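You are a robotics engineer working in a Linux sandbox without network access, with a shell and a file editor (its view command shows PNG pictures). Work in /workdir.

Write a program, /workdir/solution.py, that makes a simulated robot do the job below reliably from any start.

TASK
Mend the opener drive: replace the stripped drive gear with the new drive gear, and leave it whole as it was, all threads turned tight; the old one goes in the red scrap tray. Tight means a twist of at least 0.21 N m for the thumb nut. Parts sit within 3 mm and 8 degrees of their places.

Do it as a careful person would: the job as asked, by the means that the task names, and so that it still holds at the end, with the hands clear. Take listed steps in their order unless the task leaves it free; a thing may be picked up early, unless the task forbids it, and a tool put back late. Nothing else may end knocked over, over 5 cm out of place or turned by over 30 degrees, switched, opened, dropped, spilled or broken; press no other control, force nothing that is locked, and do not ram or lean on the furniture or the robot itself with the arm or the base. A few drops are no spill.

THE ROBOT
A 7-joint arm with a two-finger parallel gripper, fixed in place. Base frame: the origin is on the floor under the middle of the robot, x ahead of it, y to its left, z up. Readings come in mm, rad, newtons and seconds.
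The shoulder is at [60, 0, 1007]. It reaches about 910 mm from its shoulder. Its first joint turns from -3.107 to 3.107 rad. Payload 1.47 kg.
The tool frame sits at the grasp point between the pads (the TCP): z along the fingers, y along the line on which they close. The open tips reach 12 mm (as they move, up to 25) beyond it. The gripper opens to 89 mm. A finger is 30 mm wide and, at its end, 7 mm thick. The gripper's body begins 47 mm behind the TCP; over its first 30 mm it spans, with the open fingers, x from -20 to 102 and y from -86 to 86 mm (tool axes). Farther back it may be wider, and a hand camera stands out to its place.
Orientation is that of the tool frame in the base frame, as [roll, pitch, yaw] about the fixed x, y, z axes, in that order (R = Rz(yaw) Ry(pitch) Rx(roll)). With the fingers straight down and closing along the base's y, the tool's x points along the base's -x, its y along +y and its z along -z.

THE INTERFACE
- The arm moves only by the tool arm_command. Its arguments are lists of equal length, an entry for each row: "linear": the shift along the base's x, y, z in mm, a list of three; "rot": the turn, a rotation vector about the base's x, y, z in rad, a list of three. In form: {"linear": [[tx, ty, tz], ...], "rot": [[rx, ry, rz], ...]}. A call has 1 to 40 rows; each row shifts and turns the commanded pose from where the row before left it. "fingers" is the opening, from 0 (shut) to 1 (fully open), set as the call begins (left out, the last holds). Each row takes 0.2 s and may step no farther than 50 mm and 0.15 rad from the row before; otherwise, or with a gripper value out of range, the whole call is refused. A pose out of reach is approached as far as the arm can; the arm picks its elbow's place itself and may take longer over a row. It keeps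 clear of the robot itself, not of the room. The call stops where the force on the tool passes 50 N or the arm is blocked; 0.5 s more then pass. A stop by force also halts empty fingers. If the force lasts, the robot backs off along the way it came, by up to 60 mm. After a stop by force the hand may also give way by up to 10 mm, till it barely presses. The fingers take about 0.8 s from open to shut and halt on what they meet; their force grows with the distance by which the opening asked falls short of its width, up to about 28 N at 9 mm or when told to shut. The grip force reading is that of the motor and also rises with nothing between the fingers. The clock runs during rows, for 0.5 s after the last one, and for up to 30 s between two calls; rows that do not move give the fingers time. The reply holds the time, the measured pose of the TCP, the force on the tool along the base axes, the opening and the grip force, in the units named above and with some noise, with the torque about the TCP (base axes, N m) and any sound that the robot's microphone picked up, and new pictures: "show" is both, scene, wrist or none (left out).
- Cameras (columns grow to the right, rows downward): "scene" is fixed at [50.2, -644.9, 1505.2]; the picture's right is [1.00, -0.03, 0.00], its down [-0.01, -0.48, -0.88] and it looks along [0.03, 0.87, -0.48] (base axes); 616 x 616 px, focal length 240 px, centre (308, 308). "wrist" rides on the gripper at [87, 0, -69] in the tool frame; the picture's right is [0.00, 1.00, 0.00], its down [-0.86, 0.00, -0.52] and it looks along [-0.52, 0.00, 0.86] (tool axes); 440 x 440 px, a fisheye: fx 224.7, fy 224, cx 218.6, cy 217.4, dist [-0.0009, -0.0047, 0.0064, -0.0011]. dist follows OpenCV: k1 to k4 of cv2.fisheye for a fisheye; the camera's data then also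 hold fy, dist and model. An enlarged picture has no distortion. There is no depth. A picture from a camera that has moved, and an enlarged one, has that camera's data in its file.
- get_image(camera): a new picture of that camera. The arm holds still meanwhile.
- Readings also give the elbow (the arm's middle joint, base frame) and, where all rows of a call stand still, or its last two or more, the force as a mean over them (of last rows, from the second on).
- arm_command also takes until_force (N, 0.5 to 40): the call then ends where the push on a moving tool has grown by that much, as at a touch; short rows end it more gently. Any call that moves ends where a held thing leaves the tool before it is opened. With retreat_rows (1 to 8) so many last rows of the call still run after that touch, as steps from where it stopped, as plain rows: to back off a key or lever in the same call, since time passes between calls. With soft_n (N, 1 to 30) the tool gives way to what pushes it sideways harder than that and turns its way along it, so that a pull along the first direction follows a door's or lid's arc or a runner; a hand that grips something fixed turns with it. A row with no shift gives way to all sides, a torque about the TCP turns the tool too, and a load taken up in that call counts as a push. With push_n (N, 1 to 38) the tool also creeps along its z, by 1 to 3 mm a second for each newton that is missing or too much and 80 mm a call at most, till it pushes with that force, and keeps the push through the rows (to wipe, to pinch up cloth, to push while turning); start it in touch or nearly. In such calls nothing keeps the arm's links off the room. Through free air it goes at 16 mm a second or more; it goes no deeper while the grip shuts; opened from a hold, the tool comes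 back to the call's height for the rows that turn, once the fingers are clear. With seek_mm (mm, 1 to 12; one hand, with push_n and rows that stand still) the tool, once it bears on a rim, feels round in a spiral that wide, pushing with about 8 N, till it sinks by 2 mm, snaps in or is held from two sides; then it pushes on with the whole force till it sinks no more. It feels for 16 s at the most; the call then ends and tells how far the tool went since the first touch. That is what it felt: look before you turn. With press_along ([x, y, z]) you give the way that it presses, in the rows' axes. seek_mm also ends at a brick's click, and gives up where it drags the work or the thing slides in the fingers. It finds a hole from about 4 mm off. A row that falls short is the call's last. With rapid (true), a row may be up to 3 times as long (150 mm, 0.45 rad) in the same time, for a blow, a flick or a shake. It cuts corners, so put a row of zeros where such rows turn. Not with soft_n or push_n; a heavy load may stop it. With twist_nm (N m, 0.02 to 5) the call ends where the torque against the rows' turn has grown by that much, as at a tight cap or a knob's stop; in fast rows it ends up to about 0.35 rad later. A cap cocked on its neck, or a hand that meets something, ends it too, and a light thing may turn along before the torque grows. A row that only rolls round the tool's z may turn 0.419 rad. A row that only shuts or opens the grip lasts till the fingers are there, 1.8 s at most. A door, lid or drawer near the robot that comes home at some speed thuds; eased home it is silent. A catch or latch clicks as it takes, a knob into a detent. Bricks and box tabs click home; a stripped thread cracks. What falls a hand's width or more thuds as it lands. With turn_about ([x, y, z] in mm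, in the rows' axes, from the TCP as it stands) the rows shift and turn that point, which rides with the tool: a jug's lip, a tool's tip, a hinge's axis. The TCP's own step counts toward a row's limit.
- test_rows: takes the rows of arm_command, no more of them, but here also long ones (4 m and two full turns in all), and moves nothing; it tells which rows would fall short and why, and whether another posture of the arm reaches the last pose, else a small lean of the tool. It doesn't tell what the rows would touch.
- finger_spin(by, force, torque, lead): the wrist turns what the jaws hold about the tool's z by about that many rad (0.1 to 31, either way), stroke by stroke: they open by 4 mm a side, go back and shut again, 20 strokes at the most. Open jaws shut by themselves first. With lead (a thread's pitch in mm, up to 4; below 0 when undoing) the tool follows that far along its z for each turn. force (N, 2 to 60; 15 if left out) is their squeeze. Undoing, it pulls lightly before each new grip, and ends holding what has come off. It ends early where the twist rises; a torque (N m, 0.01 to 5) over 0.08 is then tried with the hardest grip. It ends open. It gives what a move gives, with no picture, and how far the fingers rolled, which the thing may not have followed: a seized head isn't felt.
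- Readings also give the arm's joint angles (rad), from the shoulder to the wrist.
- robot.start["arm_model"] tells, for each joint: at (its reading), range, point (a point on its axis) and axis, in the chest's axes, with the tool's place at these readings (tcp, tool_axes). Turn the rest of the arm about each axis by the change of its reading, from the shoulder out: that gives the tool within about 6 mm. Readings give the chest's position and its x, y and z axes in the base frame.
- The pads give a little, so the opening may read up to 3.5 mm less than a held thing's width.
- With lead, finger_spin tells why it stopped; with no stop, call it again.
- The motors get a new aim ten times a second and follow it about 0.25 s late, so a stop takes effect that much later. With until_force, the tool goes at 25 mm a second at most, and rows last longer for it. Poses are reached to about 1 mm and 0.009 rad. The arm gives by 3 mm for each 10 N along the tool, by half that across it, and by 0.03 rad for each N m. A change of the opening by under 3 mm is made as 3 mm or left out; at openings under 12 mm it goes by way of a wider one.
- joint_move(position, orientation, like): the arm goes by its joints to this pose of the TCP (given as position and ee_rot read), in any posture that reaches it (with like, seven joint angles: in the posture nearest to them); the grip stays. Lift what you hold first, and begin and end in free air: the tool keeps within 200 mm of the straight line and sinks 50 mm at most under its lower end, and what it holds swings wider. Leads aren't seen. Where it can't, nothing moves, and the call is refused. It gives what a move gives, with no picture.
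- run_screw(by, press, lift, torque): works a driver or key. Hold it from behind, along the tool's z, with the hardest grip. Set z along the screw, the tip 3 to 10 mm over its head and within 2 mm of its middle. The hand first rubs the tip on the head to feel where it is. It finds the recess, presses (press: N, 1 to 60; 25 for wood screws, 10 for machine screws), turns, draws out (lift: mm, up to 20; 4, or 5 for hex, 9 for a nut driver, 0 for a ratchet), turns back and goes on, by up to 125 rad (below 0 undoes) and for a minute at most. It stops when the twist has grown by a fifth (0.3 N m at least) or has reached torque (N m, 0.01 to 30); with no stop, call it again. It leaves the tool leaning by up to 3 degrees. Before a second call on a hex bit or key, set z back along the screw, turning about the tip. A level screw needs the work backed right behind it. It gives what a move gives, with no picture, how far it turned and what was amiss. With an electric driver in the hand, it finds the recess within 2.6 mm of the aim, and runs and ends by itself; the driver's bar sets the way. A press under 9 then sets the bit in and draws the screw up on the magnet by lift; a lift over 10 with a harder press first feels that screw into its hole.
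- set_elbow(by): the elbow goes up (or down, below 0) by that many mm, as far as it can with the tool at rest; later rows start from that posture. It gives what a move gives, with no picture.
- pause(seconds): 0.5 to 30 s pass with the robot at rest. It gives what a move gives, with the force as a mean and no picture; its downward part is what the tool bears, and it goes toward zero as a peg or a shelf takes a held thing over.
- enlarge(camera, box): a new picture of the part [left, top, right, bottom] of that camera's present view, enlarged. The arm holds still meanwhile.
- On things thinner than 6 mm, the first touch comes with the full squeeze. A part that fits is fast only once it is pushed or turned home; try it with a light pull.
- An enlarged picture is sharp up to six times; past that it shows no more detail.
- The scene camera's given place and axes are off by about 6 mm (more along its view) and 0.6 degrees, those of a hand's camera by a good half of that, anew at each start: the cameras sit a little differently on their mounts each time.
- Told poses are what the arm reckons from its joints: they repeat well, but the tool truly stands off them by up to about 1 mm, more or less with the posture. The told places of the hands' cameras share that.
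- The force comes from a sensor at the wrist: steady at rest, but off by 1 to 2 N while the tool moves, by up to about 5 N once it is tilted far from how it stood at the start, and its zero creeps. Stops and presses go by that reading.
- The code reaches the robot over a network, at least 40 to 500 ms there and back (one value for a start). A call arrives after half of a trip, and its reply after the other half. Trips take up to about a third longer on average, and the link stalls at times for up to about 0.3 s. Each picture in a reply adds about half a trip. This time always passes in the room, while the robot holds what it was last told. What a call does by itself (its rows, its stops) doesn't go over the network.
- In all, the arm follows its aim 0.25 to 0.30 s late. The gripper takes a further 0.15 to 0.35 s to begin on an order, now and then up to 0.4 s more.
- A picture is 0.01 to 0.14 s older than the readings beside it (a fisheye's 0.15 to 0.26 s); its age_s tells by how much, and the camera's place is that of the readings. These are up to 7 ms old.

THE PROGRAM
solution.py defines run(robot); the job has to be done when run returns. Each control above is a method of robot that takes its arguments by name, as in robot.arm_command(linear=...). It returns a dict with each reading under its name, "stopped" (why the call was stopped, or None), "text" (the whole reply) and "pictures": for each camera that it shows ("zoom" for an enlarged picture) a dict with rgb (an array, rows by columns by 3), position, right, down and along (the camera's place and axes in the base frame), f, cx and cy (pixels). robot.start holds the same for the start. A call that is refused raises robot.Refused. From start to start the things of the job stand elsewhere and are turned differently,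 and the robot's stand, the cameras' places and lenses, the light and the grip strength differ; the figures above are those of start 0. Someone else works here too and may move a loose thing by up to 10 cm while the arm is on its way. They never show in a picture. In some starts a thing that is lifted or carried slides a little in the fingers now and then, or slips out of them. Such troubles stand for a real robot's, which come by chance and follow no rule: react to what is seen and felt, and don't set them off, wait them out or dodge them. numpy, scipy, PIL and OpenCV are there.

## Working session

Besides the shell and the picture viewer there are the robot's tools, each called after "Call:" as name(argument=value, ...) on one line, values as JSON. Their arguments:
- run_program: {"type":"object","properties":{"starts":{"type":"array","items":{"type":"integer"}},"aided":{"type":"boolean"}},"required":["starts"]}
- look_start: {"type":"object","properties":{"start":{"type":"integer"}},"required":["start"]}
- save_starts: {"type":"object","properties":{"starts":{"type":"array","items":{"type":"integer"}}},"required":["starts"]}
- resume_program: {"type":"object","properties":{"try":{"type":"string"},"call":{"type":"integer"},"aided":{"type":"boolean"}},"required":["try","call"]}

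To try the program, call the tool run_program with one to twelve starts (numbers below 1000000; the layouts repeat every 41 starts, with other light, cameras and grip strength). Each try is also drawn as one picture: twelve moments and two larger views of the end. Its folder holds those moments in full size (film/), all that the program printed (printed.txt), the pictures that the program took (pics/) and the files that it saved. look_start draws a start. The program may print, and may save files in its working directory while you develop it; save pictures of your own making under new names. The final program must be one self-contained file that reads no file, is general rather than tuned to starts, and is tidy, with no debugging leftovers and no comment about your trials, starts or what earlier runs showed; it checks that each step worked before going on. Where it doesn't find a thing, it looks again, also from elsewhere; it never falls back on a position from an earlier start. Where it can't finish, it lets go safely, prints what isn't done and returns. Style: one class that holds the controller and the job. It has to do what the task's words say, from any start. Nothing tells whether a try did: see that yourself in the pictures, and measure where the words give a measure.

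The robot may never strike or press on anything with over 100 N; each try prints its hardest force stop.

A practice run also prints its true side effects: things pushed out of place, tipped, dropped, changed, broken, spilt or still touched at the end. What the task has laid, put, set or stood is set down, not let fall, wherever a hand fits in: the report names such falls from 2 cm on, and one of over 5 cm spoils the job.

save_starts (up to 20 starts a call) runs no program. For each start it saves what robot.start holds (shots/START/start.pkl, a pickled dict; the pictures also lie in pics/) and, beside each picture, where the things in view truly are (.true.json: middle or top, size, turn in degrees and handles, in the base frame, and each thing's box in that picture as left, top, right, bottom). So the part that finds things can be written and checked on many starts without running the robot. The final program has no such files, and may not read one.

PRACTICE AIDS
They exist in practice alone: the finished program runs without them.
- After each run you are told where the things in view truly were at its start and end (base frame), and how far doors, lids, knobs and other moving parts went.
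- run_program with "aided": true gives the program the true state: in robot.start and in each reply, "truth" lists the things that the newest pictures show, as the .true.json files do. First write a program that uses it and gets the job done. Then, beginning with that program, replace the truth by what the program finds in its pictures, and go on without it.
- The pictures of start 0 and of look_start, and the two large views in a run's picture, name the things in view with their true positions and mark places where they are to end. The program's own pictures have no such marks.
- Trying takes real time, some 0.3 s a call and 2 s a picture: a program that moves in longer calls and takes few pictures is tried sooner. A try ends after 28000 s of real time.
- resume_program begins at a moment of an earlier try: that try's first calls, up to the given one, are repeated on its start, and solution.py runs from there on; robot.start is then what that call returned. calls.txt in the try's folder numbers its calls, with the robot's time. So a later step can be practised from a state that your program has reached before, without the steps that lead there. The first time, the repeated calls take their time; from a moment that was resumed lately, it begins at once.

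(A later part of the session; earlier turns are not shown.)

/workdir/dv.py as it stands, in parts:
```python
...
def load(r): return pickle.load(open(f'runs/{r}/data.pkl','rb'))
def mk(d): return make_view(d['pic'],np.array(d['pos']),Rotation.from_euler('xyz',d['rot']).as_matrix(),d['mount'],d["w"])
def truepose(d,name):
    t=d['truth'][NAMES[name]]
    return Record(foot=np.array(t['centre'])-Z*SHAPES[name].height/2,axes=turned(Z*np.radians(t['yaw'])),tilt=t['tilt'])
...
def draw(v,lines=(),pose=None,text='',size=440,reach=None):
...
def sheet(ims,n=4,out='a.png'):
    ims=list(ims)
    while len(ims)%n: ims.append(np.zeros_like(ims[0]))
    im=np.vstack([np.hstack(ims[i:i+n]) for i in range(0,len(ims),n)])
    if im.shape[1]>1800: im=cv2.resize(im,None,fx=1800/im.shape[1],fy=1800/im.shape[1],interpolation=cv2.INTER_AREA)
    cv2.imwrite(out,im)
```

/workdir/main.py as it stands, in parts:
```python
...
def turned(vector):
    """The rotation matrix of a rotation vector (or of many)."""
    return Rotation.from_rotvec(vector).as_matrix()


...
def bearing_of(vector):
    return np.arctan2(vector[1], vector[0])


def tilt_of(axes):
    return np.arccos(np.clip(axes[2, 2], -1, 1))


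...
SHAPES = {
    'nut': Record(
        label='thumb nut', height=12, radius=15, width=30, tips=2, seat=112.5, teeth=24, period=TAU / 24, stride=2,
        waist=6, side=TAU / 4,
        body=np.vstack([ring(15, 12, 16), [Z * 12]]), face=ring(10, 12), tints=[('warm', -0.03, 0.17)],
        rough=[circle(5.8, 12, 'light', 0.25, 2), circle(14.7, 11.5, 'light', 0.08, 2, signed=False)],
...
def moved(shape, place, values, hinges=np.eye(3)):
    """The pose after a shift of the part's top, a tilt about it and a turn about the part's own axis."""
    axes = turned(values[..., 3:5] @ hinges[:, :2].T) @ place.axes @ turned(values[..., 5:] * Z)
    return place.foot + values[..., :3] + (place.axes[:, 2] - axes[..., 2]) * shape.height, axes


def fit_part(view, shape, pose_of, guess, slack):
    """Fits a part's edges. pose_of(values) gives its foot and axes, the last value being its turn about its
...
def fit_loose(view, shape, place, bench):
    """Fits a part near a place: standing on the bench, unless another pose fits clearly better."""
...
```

```bash
cd /workdir && grep -n "HOOK lay" runs/025_start55/printed.txt; awk '/HOOK lay/{f=1} f' runs/025_start55/printed.txt | cut -c1-260 | sed -n 1,135p
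```

```text
181:HOOK lay nut
HOOK lay nut
> locate (nut)  t259 call 149
  . 150 t260 [-0.28  0.45  0.  ] [ 0.01  0.01 -0.  ] ((fingers, 0.47)) -> [289.8, 464.0, 903.6] F [0.4, 0.0, -0.2] T 0.0 w 42.4 q7 -1.201   
  > sight (nut, [289.84 463.85 740.32], 110, (0))  t260 call 150
    * view 17
    ~ search thumb nut (P([289.84 463.85 740.18] yaw 0.0 tilt 0.0 sc 1.00), P([223.84 433.85 740.18] yaw 0.0 tilt 0.0 sc 0.63), P([189.84 457.85 740.18] yaw 0.0 tilt 0.0 sc 0.62), P([197.84 425.85 740.18] yaw 0.0 tilt 0.0 sc 0.60))
    > inspect (nut, P([289.84 463.85 740.18] yaw 0.0 tilt 0.0 sc 1.00))  t261 call 152
      * view 18
      ~ fit P([290.74 463.61 738.75] yaw -1.7 tilt 2.3 sc 0.81)
    < inspect P([289.99 464.05 740.08] yaw -1.9 tilt 0.0 sc 0.86) ERR [-0.01  0.05  0.08] yaw 0.1 tilt 0.0 vs 0 cpu 0.2
  < sight True ERR [-0.01  0.05  0.08] yaw 0.1 tilt 0.0 vs 0 cpu 0.2
< locate None  cpu 0.2
. 154 t264 [-5.85  6.18  0.  ] [-0.25 -0.25 -0.  ] ((fingers, 0.47)) -> [284.2, 469.6, 903.7] F [0.6, 0.2, -0.5] T -0.03 w 42.4 q7 -0.895   
. 155 t266 [  0.     0.   -82.75] [-0. -0. -0.] () -> [284.7, 470.1, 819.9] F [0.8, 0.5, -0.5] T -0.05 w 42.4 q7 -0.812   
. 156 t269 [ -0.11   0.   -50.  ] [-0. -0. -0.] ((until_force, 8)) -> [284.2, 469.6, 770.9] F [0.7, 0.2, -0.4] T -0.03 w 42.4 q7 -0.757   
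. 157 t271 [0. 0. 0.] [0. 0. 0.] ((fingers, 0.00)) -> [284.2, 469.9, 771.2] F [0.6, 0.1, -0.3] T -0.02 w 0.0 q7 -0.757   
HOOK slip
> recover (nut)  t271 call 157
  . 158 t272 [0. 0. 0.] [0. 0. 0.] ((fingers, 0.47)) -> [284.2, 469.9, 771.2] F [0.7, 0.1, -0.4] T -0.02 w 41.6 q7 -0.757   
  > locate (nut) {'fallen': True} t275 call 159
    . 160 t278 [  0.     0.   132.75] [-0. -0. -0.] () -> [284.2, 469.3, 904.4] F [0.7, 0.2, -0.4] T -0.03 w 41.6 q7 -0.892   
    . 161 t280 [ 0.    0.13 -0.62] [-0.  0. -0.] () -> [284.4, 469.2, 903.1] F [0.7, 0.1, -0.3] T -0.03 w 41.6 q7 -0.89   
    . 162 t281 [ 6.   -5.75  0.  ] [0.25 0.25 0.  ] ((fingers, 0.47)) -> [289.2, 464.9, 904.1] F [0.2, 0.0, -0.1] T 0.0 w 41.6 q7 -1.185   
    . 163 t282 [ 0.19 -0.25 -0.32] [0. 0. 0.] ((fingers, 0.47)) -> [289.9, 464.4, 903.8] F [0.2, 0.0, -0.1] T 0.0 w 41.6 q7 -1.185   
    > sight (nut, [289.99 464.05 740.08], 110, (0, 30, 65, 100))  t282 call 163
      * view 19
      ~ search thumb nut (P([363.99 422.05 740.18] yaw 0.0 tilt 0.0 sc 1.00), P([223.99 434.05 740.18] yaw 0.0 tilt 0.0 sc 0.65), P([187.99 430.05 740.18] yaw 0.0 tilt 0.0 sc 0.65), P([363.99 440.05 740.18] yaw 0.0 tilt 0.0 sc 0.63))
      ~ search thumb nut (P([345.07 436.37 770.18] yaw 0.0 tilt 0.0 sc 0.96), P([343.07 452.37 770.18] yaw 0.0 tilt 0.0 sc 0.67), P([359.07 446.37 770.18] yaw 0.0 tilt 0.0 sc 0.43), P([385.07 504.37 770.18] yaw 0.0 tilt 0.0 sc 0.40))
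      ~ search thumb nut (P([327.07 466.37 805.18] yaw 0.0 tilt 0.0 sc 0.53), P([357.07 512.37 805.18] yaw 0.0 tilt 0.0 sc 0.41), P([339.07 456.37 805.18] yaw 0.0 tilt 0.0 sc 0.39), P([333.07 442.37 805.18] yaw 0.0 tilt 0.0 sc 0.30))
      ~ search thumb nut (P([329.07 504.37 840.18] yaw 0.0 tilt 0.0 sc 0.26), P([327.07 464.37 840.18] yaw 0.0 tilt 0.0 sc 0.04))
      > inspect (nut, P([363.99 422.05 740.18] yaw 0.0 tilt 0.0 sc 1.00))  t284 call 165
        * view 20
        ~ fit P([365.44 421.29 738.63] yaw 3.5 tilt 0.7 sc 0.78)
      < inspect P([364.45 422.06 740.11] yaw 3.4 tilt 0.0 sc 0.81) ERR [0.45 0.06 0.11] yaw 0.4 tilt 0.0 vs 0 cpu 0.2
    < sight True ERR [0.45 0.06 0.11] yaw 0.4 tilt 0.0 vs 0 cpu 0.2
  < locate None  cpu 0.3
< recover None  cpu 0.3
HOOK recover nut
> bring (nut, None)  t284 call 166
  > locate (nut) {'fallen': True} t284 call 166
    . 167 t286 [ 74.45 -41.99  -0.02] [-0. -0. -0.] ((fingers, 0.47)) -> [364.6, 422.3, 903.1] F [0.2, 0.2, -0.3] T 0.0 w 41.6 q7 -1.363   
    > sight (nut, [364.45 422.06 740.11], 110, (0, 30, 65, 100))  t286 call 167
      * view 21
      ~ search thumb nut (P([364.45 422.06 740.18] yaw 0.0 tilt 0.0 sc 1.00), P([254.45 394.06 740.18] yaw 0.0 tilt 0.0 sc 0.68), P([346.45 430.06 740.18] yaw 0.0 tilt 0.0 sc 0.61), P([368.45 438.06 740.18] yaw 0.0 tilt 0.0 sc 0.60))
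      ~ search thumb nut (P([355.07 430.37 770.18] yaw 0.0 tilt 0.0 sc 0.96), P([355.07 446.37 770.18] yaw 0.0 tilt 0.0 sc 0.60), P([341.07 438.37 770.18] yaw 0.0 tilt 0.0 sc 0.58), P([369.07 440.37 770.18] yaw 0.0 tilt 0.0 sc 0.46))
      ~ search thumb nut (P([347.07 440.37 805.18] yaw 0.0 tilt 0.0 sc 0.88), P([337.07 452.37 805.18] yaw 0.0 tilt 0.0 sc 0.50), P([429.07 456.37 805.18] yaw 0.0 tilt 0.0 sc 0.45), P([361.07 510.37 805.18] yaw 0.0 tilt 0.0 sc 0.40))
      ~ search thumb nut (P([329.07 458.37 840.18] yaw 0.0 tilt 0.0 sc 0.53), P([353.07 492.37 840.18] yaw 0.0 tilt 0.0 sc 0.49), P([399.07 458.37 840.18] yaw 0.0 tilt 0.0 sc 0.47), P([345.07 460.37 840.18] yaw 0.0 tilt 0.0 sc 0.39))
      > inspect (nut, P([364.45 422.06 740.18] yaw 0.0 tilt 0.0 sc 1.00))  t287 call 169
        * view 22
        ~ fit P([364.49 421.9  738.88] yaw 3.8 tilt 1.7 sc 0.81)
      < inspect P([363.88 422.32 740.1 ] yaw 3.6 tilt 0.0 sc 0.86) ERR [-0.12  0.32  0.1 ] yaw 0.6 tilt 0.0 vs 0 cpu 0.2
    < sight True ERR [-0.12  0.32  0.1 ] yaw 0.6 tilt 0.0 vs 0 cpu 0.3
  < locate None  cpu 0.3
  > pick (nut)  t287 call 170
    > approach (nut)  t287 call 170
      > plan_grasp (nut)  t287 call 170
      < plan_grasp (4.13, -0.35)  cpu 0.1
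      . 171 t292 [-5.26 -6.8   0.  ] [ 0.32  0.03 -1.37] ((fingers, 0.47)) -> [358.9, 415.5, 903.4] F [0.0, -0.3, -0.8] T 0.0 w 41.6 q7 -0.061   
      . 172 t294 [  0.     0.   -82.74] [-0. -0.  0.] () -> [359.4, 415.7, 820.3] F [-0.1, -0.4, -0.6] T 0.01 w 41.6 q7 -0.033   
      > inspect (nut, P([363.88 422.32 740.1 ] yaw -161.4 tilt 0.0 sc 0.86))  t294 call 172
        * view 23
        ~ fit P([364.68 424.32 744.7 ] yaw -161.9 tilt 5.1 sc 0.84)
      < inspect P([364.68 424.32 744.7 ] yaw -161.9 tilt 5.1 sc 0.85) ERR [0.46 1.83 4.68] yaw 0.1 tilt 5.1 vs 0 cpu 0.2
    < approach (4.13, -0.35)  cpu 0.2
    . 175 t298 [ -0.3   -0.42 -46.26] [ 0.08 -0.04 -0.  ] ((until_force, 8)) -> [359.5, 415.7, 775.4] F [-0.3, -0.4, -1.0] T 0.0 w 41.6 q7 -0.047   
    . 176 t300 [-0.01 -0.26 -0.61] [ 0. -0. -0.] ((until_force, 8)) -> [359.7, 415.7, 774.3] F [-0.1, -0.3, -1.0] T 0.01 w 41.6 q7 -0.047   
    . 177 t301 [0. 0. 0.] [0. 0. 0.] ((fingers, 0.00)) -> [360.2, 415.7, 779.3] F [0.0, -0.8, 2.0] T 0.01 w 0.0 q7 -0.047  stopped in row 1: the force on the tool passed its limit at 50 N (the readings are from af ['stops so far: 1, the hardest at 50 N']
    . 178 t303 [0. 0. 0.] [0. 0. 0.] ((fingers, 0.47)) -> [359.6, 415.7, 777.8] F [-0.2, -0.4, -1.0] T 0.0 w 42.0 q7 -0.047   ['stops so far: 1, the hardest at 50 N']
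  < pick False  cpu 0.3
  > locate (nut) {'fallen': True} t303 call 178
    . 179 t306 [  0.     0.   123.88] [ 0. -0.  0.] () -> [358.6, 415.6, 902.3] F [0.0, -0.4, -0.9] T 0.01 w 42.0 q7 -0.119   ['stops so far: 1, the hardest at 50 N']
    . 180 t307 [1.   0.   0.28] [-0.  0. -0.] () -> [360.2, 415.5, 902.2] F [-0.1, -0.5, -1.0] T 0.01 w 42.0 q7 -0.12   ['stops so far: 1, the hardest at 50 N']
    . 181 t310 [4.48 8.62 0.38] [-0.41 -0.05  1.37] ((fingers, 0.47)) -> [365.8, 424.2, 902.5] F [0.1, -0.1, -0.1] T -0.01 w 42.0 q7 -1.347   ['stops so far: 1, the hardest at 50 N']
    . 182 t312 [-0.52  0.    0.08] [-0. -0. -0.] ((fingers, 0.47)) -> [365.7, 424.3, 902.7] F [0.1, 0.0, -0.1] T -0.01 w 42.0 q7 -1.346   ['stops so far: 1, the hardest at 50 N']
    > sight (nut, [364.68 424.32 744.7 ], 110, (0, 30, 65, 100))  t312 call 182
      * view 24
      ~ search thumb nut (P([364.68 430.32 740.18] yaw 0.0 tilt 0.0 sc 1.00), P([254.68 396.32 740.18] yaw 0.0 tilt 0.0 sc 0.69), P([364.68 446.32 740.18] yaw 0.0 tilt 0.0 sc 0.63), P([266.68 386.32 740.18] yaw 0.0 tilt 0.0 sc 0.58))
      ~ search thumb nut (P([355.07 436.37 770.18] yaw 0.0 tilt 0.0 sc 0.92), P([357.07 452.37 770.18] yaw 0.0 tilt 0.0 sc 0.61), P([341.07 444.37 770.18] yaw 0.0 tilt 0.0 sc 0.54), P([457.07 450.37 770.18] yaw 0.0 tilt 0.0 sc 0.46))
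      ~ search thumb nut (P([347.07 446.37 805.18] yaw 0.0 tilt 0.0 sc 0.95), P([337.07 458.37 805.18] yaw 0.0 tilt 0.0 sc 0.47), P([429.07 456.37 805.18] yaw 0.0 tilt 0.0 sc 0.46), P([353.07 460.37 805.18] yaw 0.0 tilt 0.0 sc 0.45))
      ~ search thumb nut (P([341.07 466.37 840.18] yaw 0.0 tilt 0.0 sc 0.54), P([351.07 494.37 840.18] yaw 0.0 tilt 0.0 sc 0.49), P([327.07 460.37 840.18] yaw 0.0 tilt 0.0 sc 0.49), P([399.07 460.37 840.18] yaw 0.0 tilt 0.0 sc 0.44))
      > inspect (nut, P([364.68 430.32 740.18] yaw 0.0 tilt 0.0 sc 1.00))  t313 call 184
        * view 25
        ~ fit P([365.09 429.08 738.81] yaw -2.3 tilt 2.0 sc 0.83)
      < inspect P([364.41 429.49 740.09] yaw -2.6 tilt 0.0 sc 0.88) ERR [-0.59  0.49  0.09] yaw 0.4 tilt 0.0 vs 0 cpu 0.2
    < sight True ERR [-0.59  0.49  0.09] yaw 0.4 tilt 0.0 vs 0 cpu 0.3
  < locate None  cpu 0.3
  > pick (nut)  t313 call 185
    > approach (nut)  t313 call 185
      > plan_grasp (nut)  t313 call 185
      < plan_grasp (4.13, -0.35)  cpu 0.1
      . 186 t317 [-5.38 -1.89  0.  ] [ 0.32  0.03 -1.37] ((fingers, 0.47)) -> [359.1, 422.2, 902.9] F [0.1, -0.3, -0.8] T 0.01 w 42.0 q7 -0.028   ['stops so far: 1, the hardest at 50 N']
      . 187 t319 [  0.02   0.   -82.75] [ 0. -0. -0.] () -> [358.7, 421.9, 819.8] F [0.2, -0.3, -0.8] T 0.02 w 42.0 q7 0.058   ['stops so far: 1, the hardest at 50 N']
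      . 188 t320 [0.42 0.   0.03] [ 0.  0. -0.] () -> [359.6, 422.5, 820.0] F [0.0, -0.1, -0.8] T 0.01 w 42.0 q7 0.058   ['stops so far: 1, the hardest at 50 N']
      > inspect (nut, P([364.41 429.49 740.09] yaw -167.6 tilt 0.0 sc 0.88))  t320 call 188
        * view 26
        ~ fit P([365.85 431.69 745.04] yaw -167.5 tilt 5.5 sc 0.78)
      < inspect P([365.85 431.69 745.04] yaw -167.5 tilt 5.5 sc 0.79) ERR [0.54 2.21 5.01] yaw 0.5 tilt 5.5 vs 0 cpu 0.2
    < approach (4.13, -0.35)  cpu 0.3
    . 191 t325 [ -0.11  -0.22 -46.01] [ 0.08 -0.05 -0.  ] ((until_force, 8)) -> [359.3, 422.0, 774.3] F [-0.1, -0.3, -0.9] T 0.01 w 42.0 q7 0.129   ['stops so far: 1, the hardest at 50 N']
    . 192 t327 [0. 0. 0.] [0. 0. 0.] ((fingers, 0.00)) -> [360.2, 423.3, 778.2] F [0.0, -0.4, 4.2] T 0.01 w 0.0 q7 0.129   ['stops so far: 1, the hardest at 50 N']
    . 193 t329 [0. 0. 0.] [0. 0. 0.] ((fingers, 0.47)) -> [360.1, 423.1, 778.2] F [-0.1, -0.4, -1.0] T 0.0 w 42.0 q7 0.129   ['stops so far: 1, the hardest at 50 N']
  < pick False  cpu 0.3
  > locate (nut) {'fallen': True} t329 call 193
    . 194 t332 [  0.     0.   128.75] [0. 0. 0.] () -> [359.5, 421.9, 903.1] F [-0.3, -0.4, -0.8] T 0.0 w 42.0 q7 -0.061   ['stops so far: 1, the hardest at 50 N']
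    . 195 t335 [6.24 9.48 0.  ] [-0.41 -0.04  1.37] ((fingers, 0.47)) -> [365.4, 431.2, 902.5] F [0.3, 0.1, -0.2] T 0.0 w 42.0 q7 -1.323   ['stops so far: 1, the hardest at 50 N']
    > sight (nut, [365.85 431.69 745.04], 110, (0, 30, 65, 100))  t335 call 195
      * view 27
      ~ search thumb nut (P([367.85 435.69 740.18] yaw 0.0 tilt 0.0 sc 1.00), P([265.85 387.69 740.18] yaw 0.0 tilt 0.0 sc 0.64), P([255.85 399.69 740.18] yaw 0.0 tilt 0.0 sc 0.64), P([391.85 541.69 740.18] yaw 0.0 tilt 0.0 sc 0.61))
      ~ search thumb nut (P([359.07 444.37 770.18] yaw 0.0 tilt 0.0 sc 0.91), P([379.07 536.37 770.18] yaw 0.0 tilt 0.0 sc 0.66), P([347.07 454.37 770.18] yaw 0.0 tilt 0.0 sc 0.56), P([361.07 460.37 770.18] yaw 0.0 tilt 0.0 sc 0.55))
      ~ search thumb nut (P([351.07 452.37 805.18] yaw 0.0 tilt 0.0 sc 0.78), P([365.07 526.37 805.18] yaw 0.0 tilt 0.0 sc 0.55), P([341.07 464.37 805.18] yaw 0.0 tilt 0.0 sc 0.53), P([429.07 458.37 805.18] yaw 0.0 tilt 0.0 sc 0.42))
      ~ search thumb nut (P([399.07 462.37 840.18] yaw 0.0 tilt 0.0 sc 0.49), P([337.07 474.37 840.18] yaw 0.0 tilt 0.0 sc 0.49), P([349.07 514.37 840.18] yaw 0.0 tilt 0.0 sc 0.45), P([353.07 458.37 840.18] yaw 0.0 tilt 0.0 sc 0.44))
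      > inspect (nut, P([367.85 435.69 740.18] yaw 0.0 tilt 0.0 sc 1.00))  t336 call 197
        * view 28
        ~ fit P([369.84 435.94 738.86] yaw -1.9 tilt 2.7 sc 0.80)
      < inspect P([369.03 436.28 740.1 ] yaw -2.1 tilt 0.0 sc 0.86) ERR [0.03 0.28 0.1 ] yaw -0.1 tilt 0.0 vs 0 cpu 0.2
    < sight True ERR [0.03 0.28 0.1 ] yaw -0.1 tilt 0.0 vs 0 cpu 0.3
  < locate None  cpu 0.3
  > pick (nut)  t336 call 198
    > approach (nut)  t336 call 198
      > plan_grasp (nut)  t336 call 198
      < plan_grasp (0.00, 0.24)  cpu 0.1
      . 199 t340 [-2.69  4.57  0.08] [-0.09 -0.22  0.79] ((fingers, 0.47)) -> [362.4, 436.4, 903.0] F [0.5, 0.1, -0.5] T -0.01 w 42.0 q7 -1.836   ['stops so far: 1, the hardest at 50 N']
      . 200 t342 [  0.16   0.   -83.53] [ 0. -0. -0.] () -> [362.8, 436.7, 819.1] F [0.6, 0.1, -0.5] T 0.0 w 42.0 q7 -1.689   ['stops so far: 1, the hardest at 50 N']
      > inspect (nut, P([369.03 436.28 740.1 ] yaw -167.1 tilt 0.0 sc 0.86))  t342 call 200
        * view 29
        ~ fit P([369.51 436.49 740.45] yaw -167.7 tilt 0.2 sc 0.83)
      < inspect P([369.62 436.49 740.3 ] yaw -167.6 tilt 0.0 sc 0.87) ERR [0.62 0.49 0.3 ] yaw -0.6 tilt 0.0 vs 0 cpu 0.2
    < approach (0.00, 0.24)  cpu 0.3
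    . 203 t347 [  0.59   0.21 -49.8 ] [-0. -0. -0.] ((until_force, 8)) -> [364.3, 436.8, 779.6] F [-0.2, -0.9, 0.6] T 0.01 w 42.0 q7 -1.611  stopped in row 10: the force on the tool changed by as much as was asked; the commanded po ['stops so far: 1, the harde
  < pick False  cpu 0.3
  > locate (nut) {'fallen': True} t347 call 203
    . 204 t350 [  0.     0.   123.59] [-0.  0. -0.] () -> [363.4, 436.8, 902.5] F [0.4, 0.0, -0.6] T 0.0 w 42.0 q7 -1.834   ['stops so far: 1, the hardest at 50 N']
    . 205 t352 [5.99 0.06 0.08] [ 0.09  0.22 -0.79] ((fingers, 0.47)) -> [369.7, 436.6, 902.0] F [0.3, 0.0, 0.1] T -0.01 w 42.0 q7 -1.302   ['stops so far: 1, the hardest at 50 N']
    . 206 t353 [0.   0.   0.58] [0. 0. 0.] ((fingers, 0.47)) -> [369.8, 436.8, 902.5] F [0.4, -0.1, -0.2] T -0.01 w 42.0 q7 -1.304   ['stops so far: 1, the hardest at 50 N']
    > sight (nut, [369.62 436.49 740.3 ], 110, (0, 30, 65, 100))  t353 call 206
```

View /workdir/runs/025_start55/film.png

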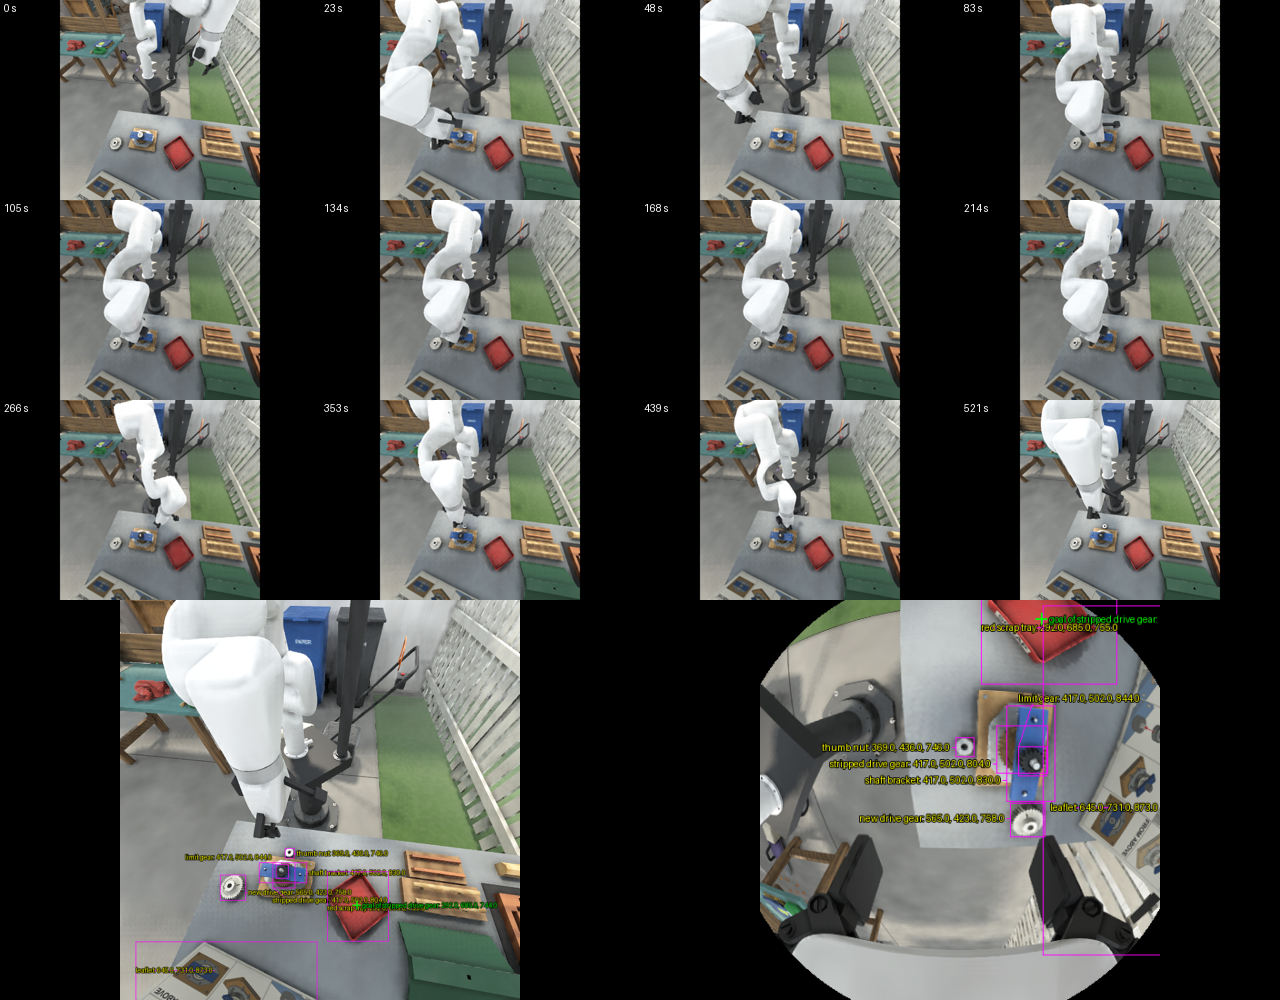

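```bash
cd /workdir && cat > w5.py <<'EOF'
from dv import *
D=load('025_start55'); ims=[]
for k in (23,26,29):
    d=D[k]; v=mk(d); s=SHAPES['nut']; b=d['origin'][2]; p=d['places']['nut']
    f=fit_loose(v,s,p,b); t=truepose(d,'nut')
    top=f.foot+f.axes[:,2]*12; ray=(top-v.eye)/(top-v.eye)[2]
    st=Record(foot=top+(b+12-top[2])*ray-Z*12,axes=turned(Z*bearing_of(f.axes[:,0])))
    fl=fit_part(v,s,lambda x:moved(s,st,x),np.zeros(6),np.array([6,6,0.4,1e-3,1e-3,0.3]))
    print(k,f.foot,f.score,np.degrees(tilt_of(f.axes)),'flat',fl.foot,fl.score,'true',t.foot, v.eye)
    ims+= [draw(v,s.exact,(f.foot,f.axes),reach=0.6,text='free',size=600),draw(v,s.exact,(fl.foot,fl.axes),reach=0.6,text='flat',size=600)]
sheet(ims[0::2]+ims[1::2],3)
import pickle
st=pickle.load(open('shots/0/start.pkl','rb'))
for j in st['arm_model']['joints'] if 'joints' in st['arm_model'] else st['arm_model']: print(j)
EOF
python w5.py; grep -h "joints allow" -r runs/025_start55/* | head -3; cat ik.py | head -50
```

```text
23 [364.68 424.32 744.7 ] 0.8488585721943067 5.097494987057336 flat [363.46 422.35 740.23] 0.6236559139784946 true [364. 422. 740.] [391.91 460.79 910.18]
26 [365.85 431.69 745.04] 0.7866040378968964 5.527908400069538 flat [364.4  429.59 740.12] 0.543010752688172 true [365. 429. 740.] [392.4  468.07 909.28]
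29 [369.62 436.49 740.3 ] 0.8724621230701604 0.002381928099143143 flat [369.63 436.49 740.3 ] 0.8279569892473119 true [369. 436. 740.] [266.71 439.61 862.88]
at
range
point
axis
slides
tcp
tool_axes
                _log('.', s.n, 't%.0f' % s.t, np.array(tot), np.sum(kw.get('rot', [[0]]), 0), _f(tuple(ex.items())), '->', r['position'], 'F', r['force'], 'T', r['torque'][2], 'w', r['grip_width'], 'q7', r['joint angles'][6], ('J %s' % r['joint angles'] if abs(abs(r['ee_rot'][0]) - 3.14) + abs(r['ee_rot'][1]) > 0.5 else ''), (r['stopped'] or '')[:90], [x for x in r['text'].split('\n') if x.split(':')[0] not in ('time_s','position','ee_rot','force','mean force','torque','grip_width','finger_force','joint angles','elbow','chest position','chest axes',"joints allow a turn about the tool's z of") and not x.startswith('stopped')] or '')
from main import *
import pickle
from scipy.optimize import least_squares
np.set_printoptions(precision=2,suppress=True,linewidth=200)
M=pickle.load(open('shots/0/start.pkl','rb'))['arm_model']
def fk(q):
    R=np.eye(3);t=np.zeros(3)
    for a,p,d in zip(M['axis'],M['point'],np.array(q)-M['at']):
        r=turned(np.array(a)*d); p=np.array(p)
        t=t+R@(p-r@p); R=R@r
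    return R@M['tcp']+t+[0,0,1006.9], R@np.array(M['tool_axes']).T
def ik(p,T,q0):
    def f(x):
        q=np.insert(x,2,0.0); P,R=fk(q); return np.r_[(P-p)/100,turn_between(R,T)]
    r=least_squares(f,np.delete(q0,2)); return np.insert(r.x,2,0.0),r.cost
if __name__=='__main__':
  for rad in (380,450,550,650):
    for sw in (0.7,0.9,1.1,1.3,1.5,1.7):
        out=[]
        for z in (905,765):
            p=np.array([60+rad,0,z]); h=-np.pi+sw
            q=np.array([0,.3,0,1.4,0,1.4,-sw])
            for pitch in np.linspace(0,-1.1,8): q,c=ik(p,tool_axes(h,pitch),q)
            out.append(q)
        print(rad,sw,*out,c>1e-4)
```

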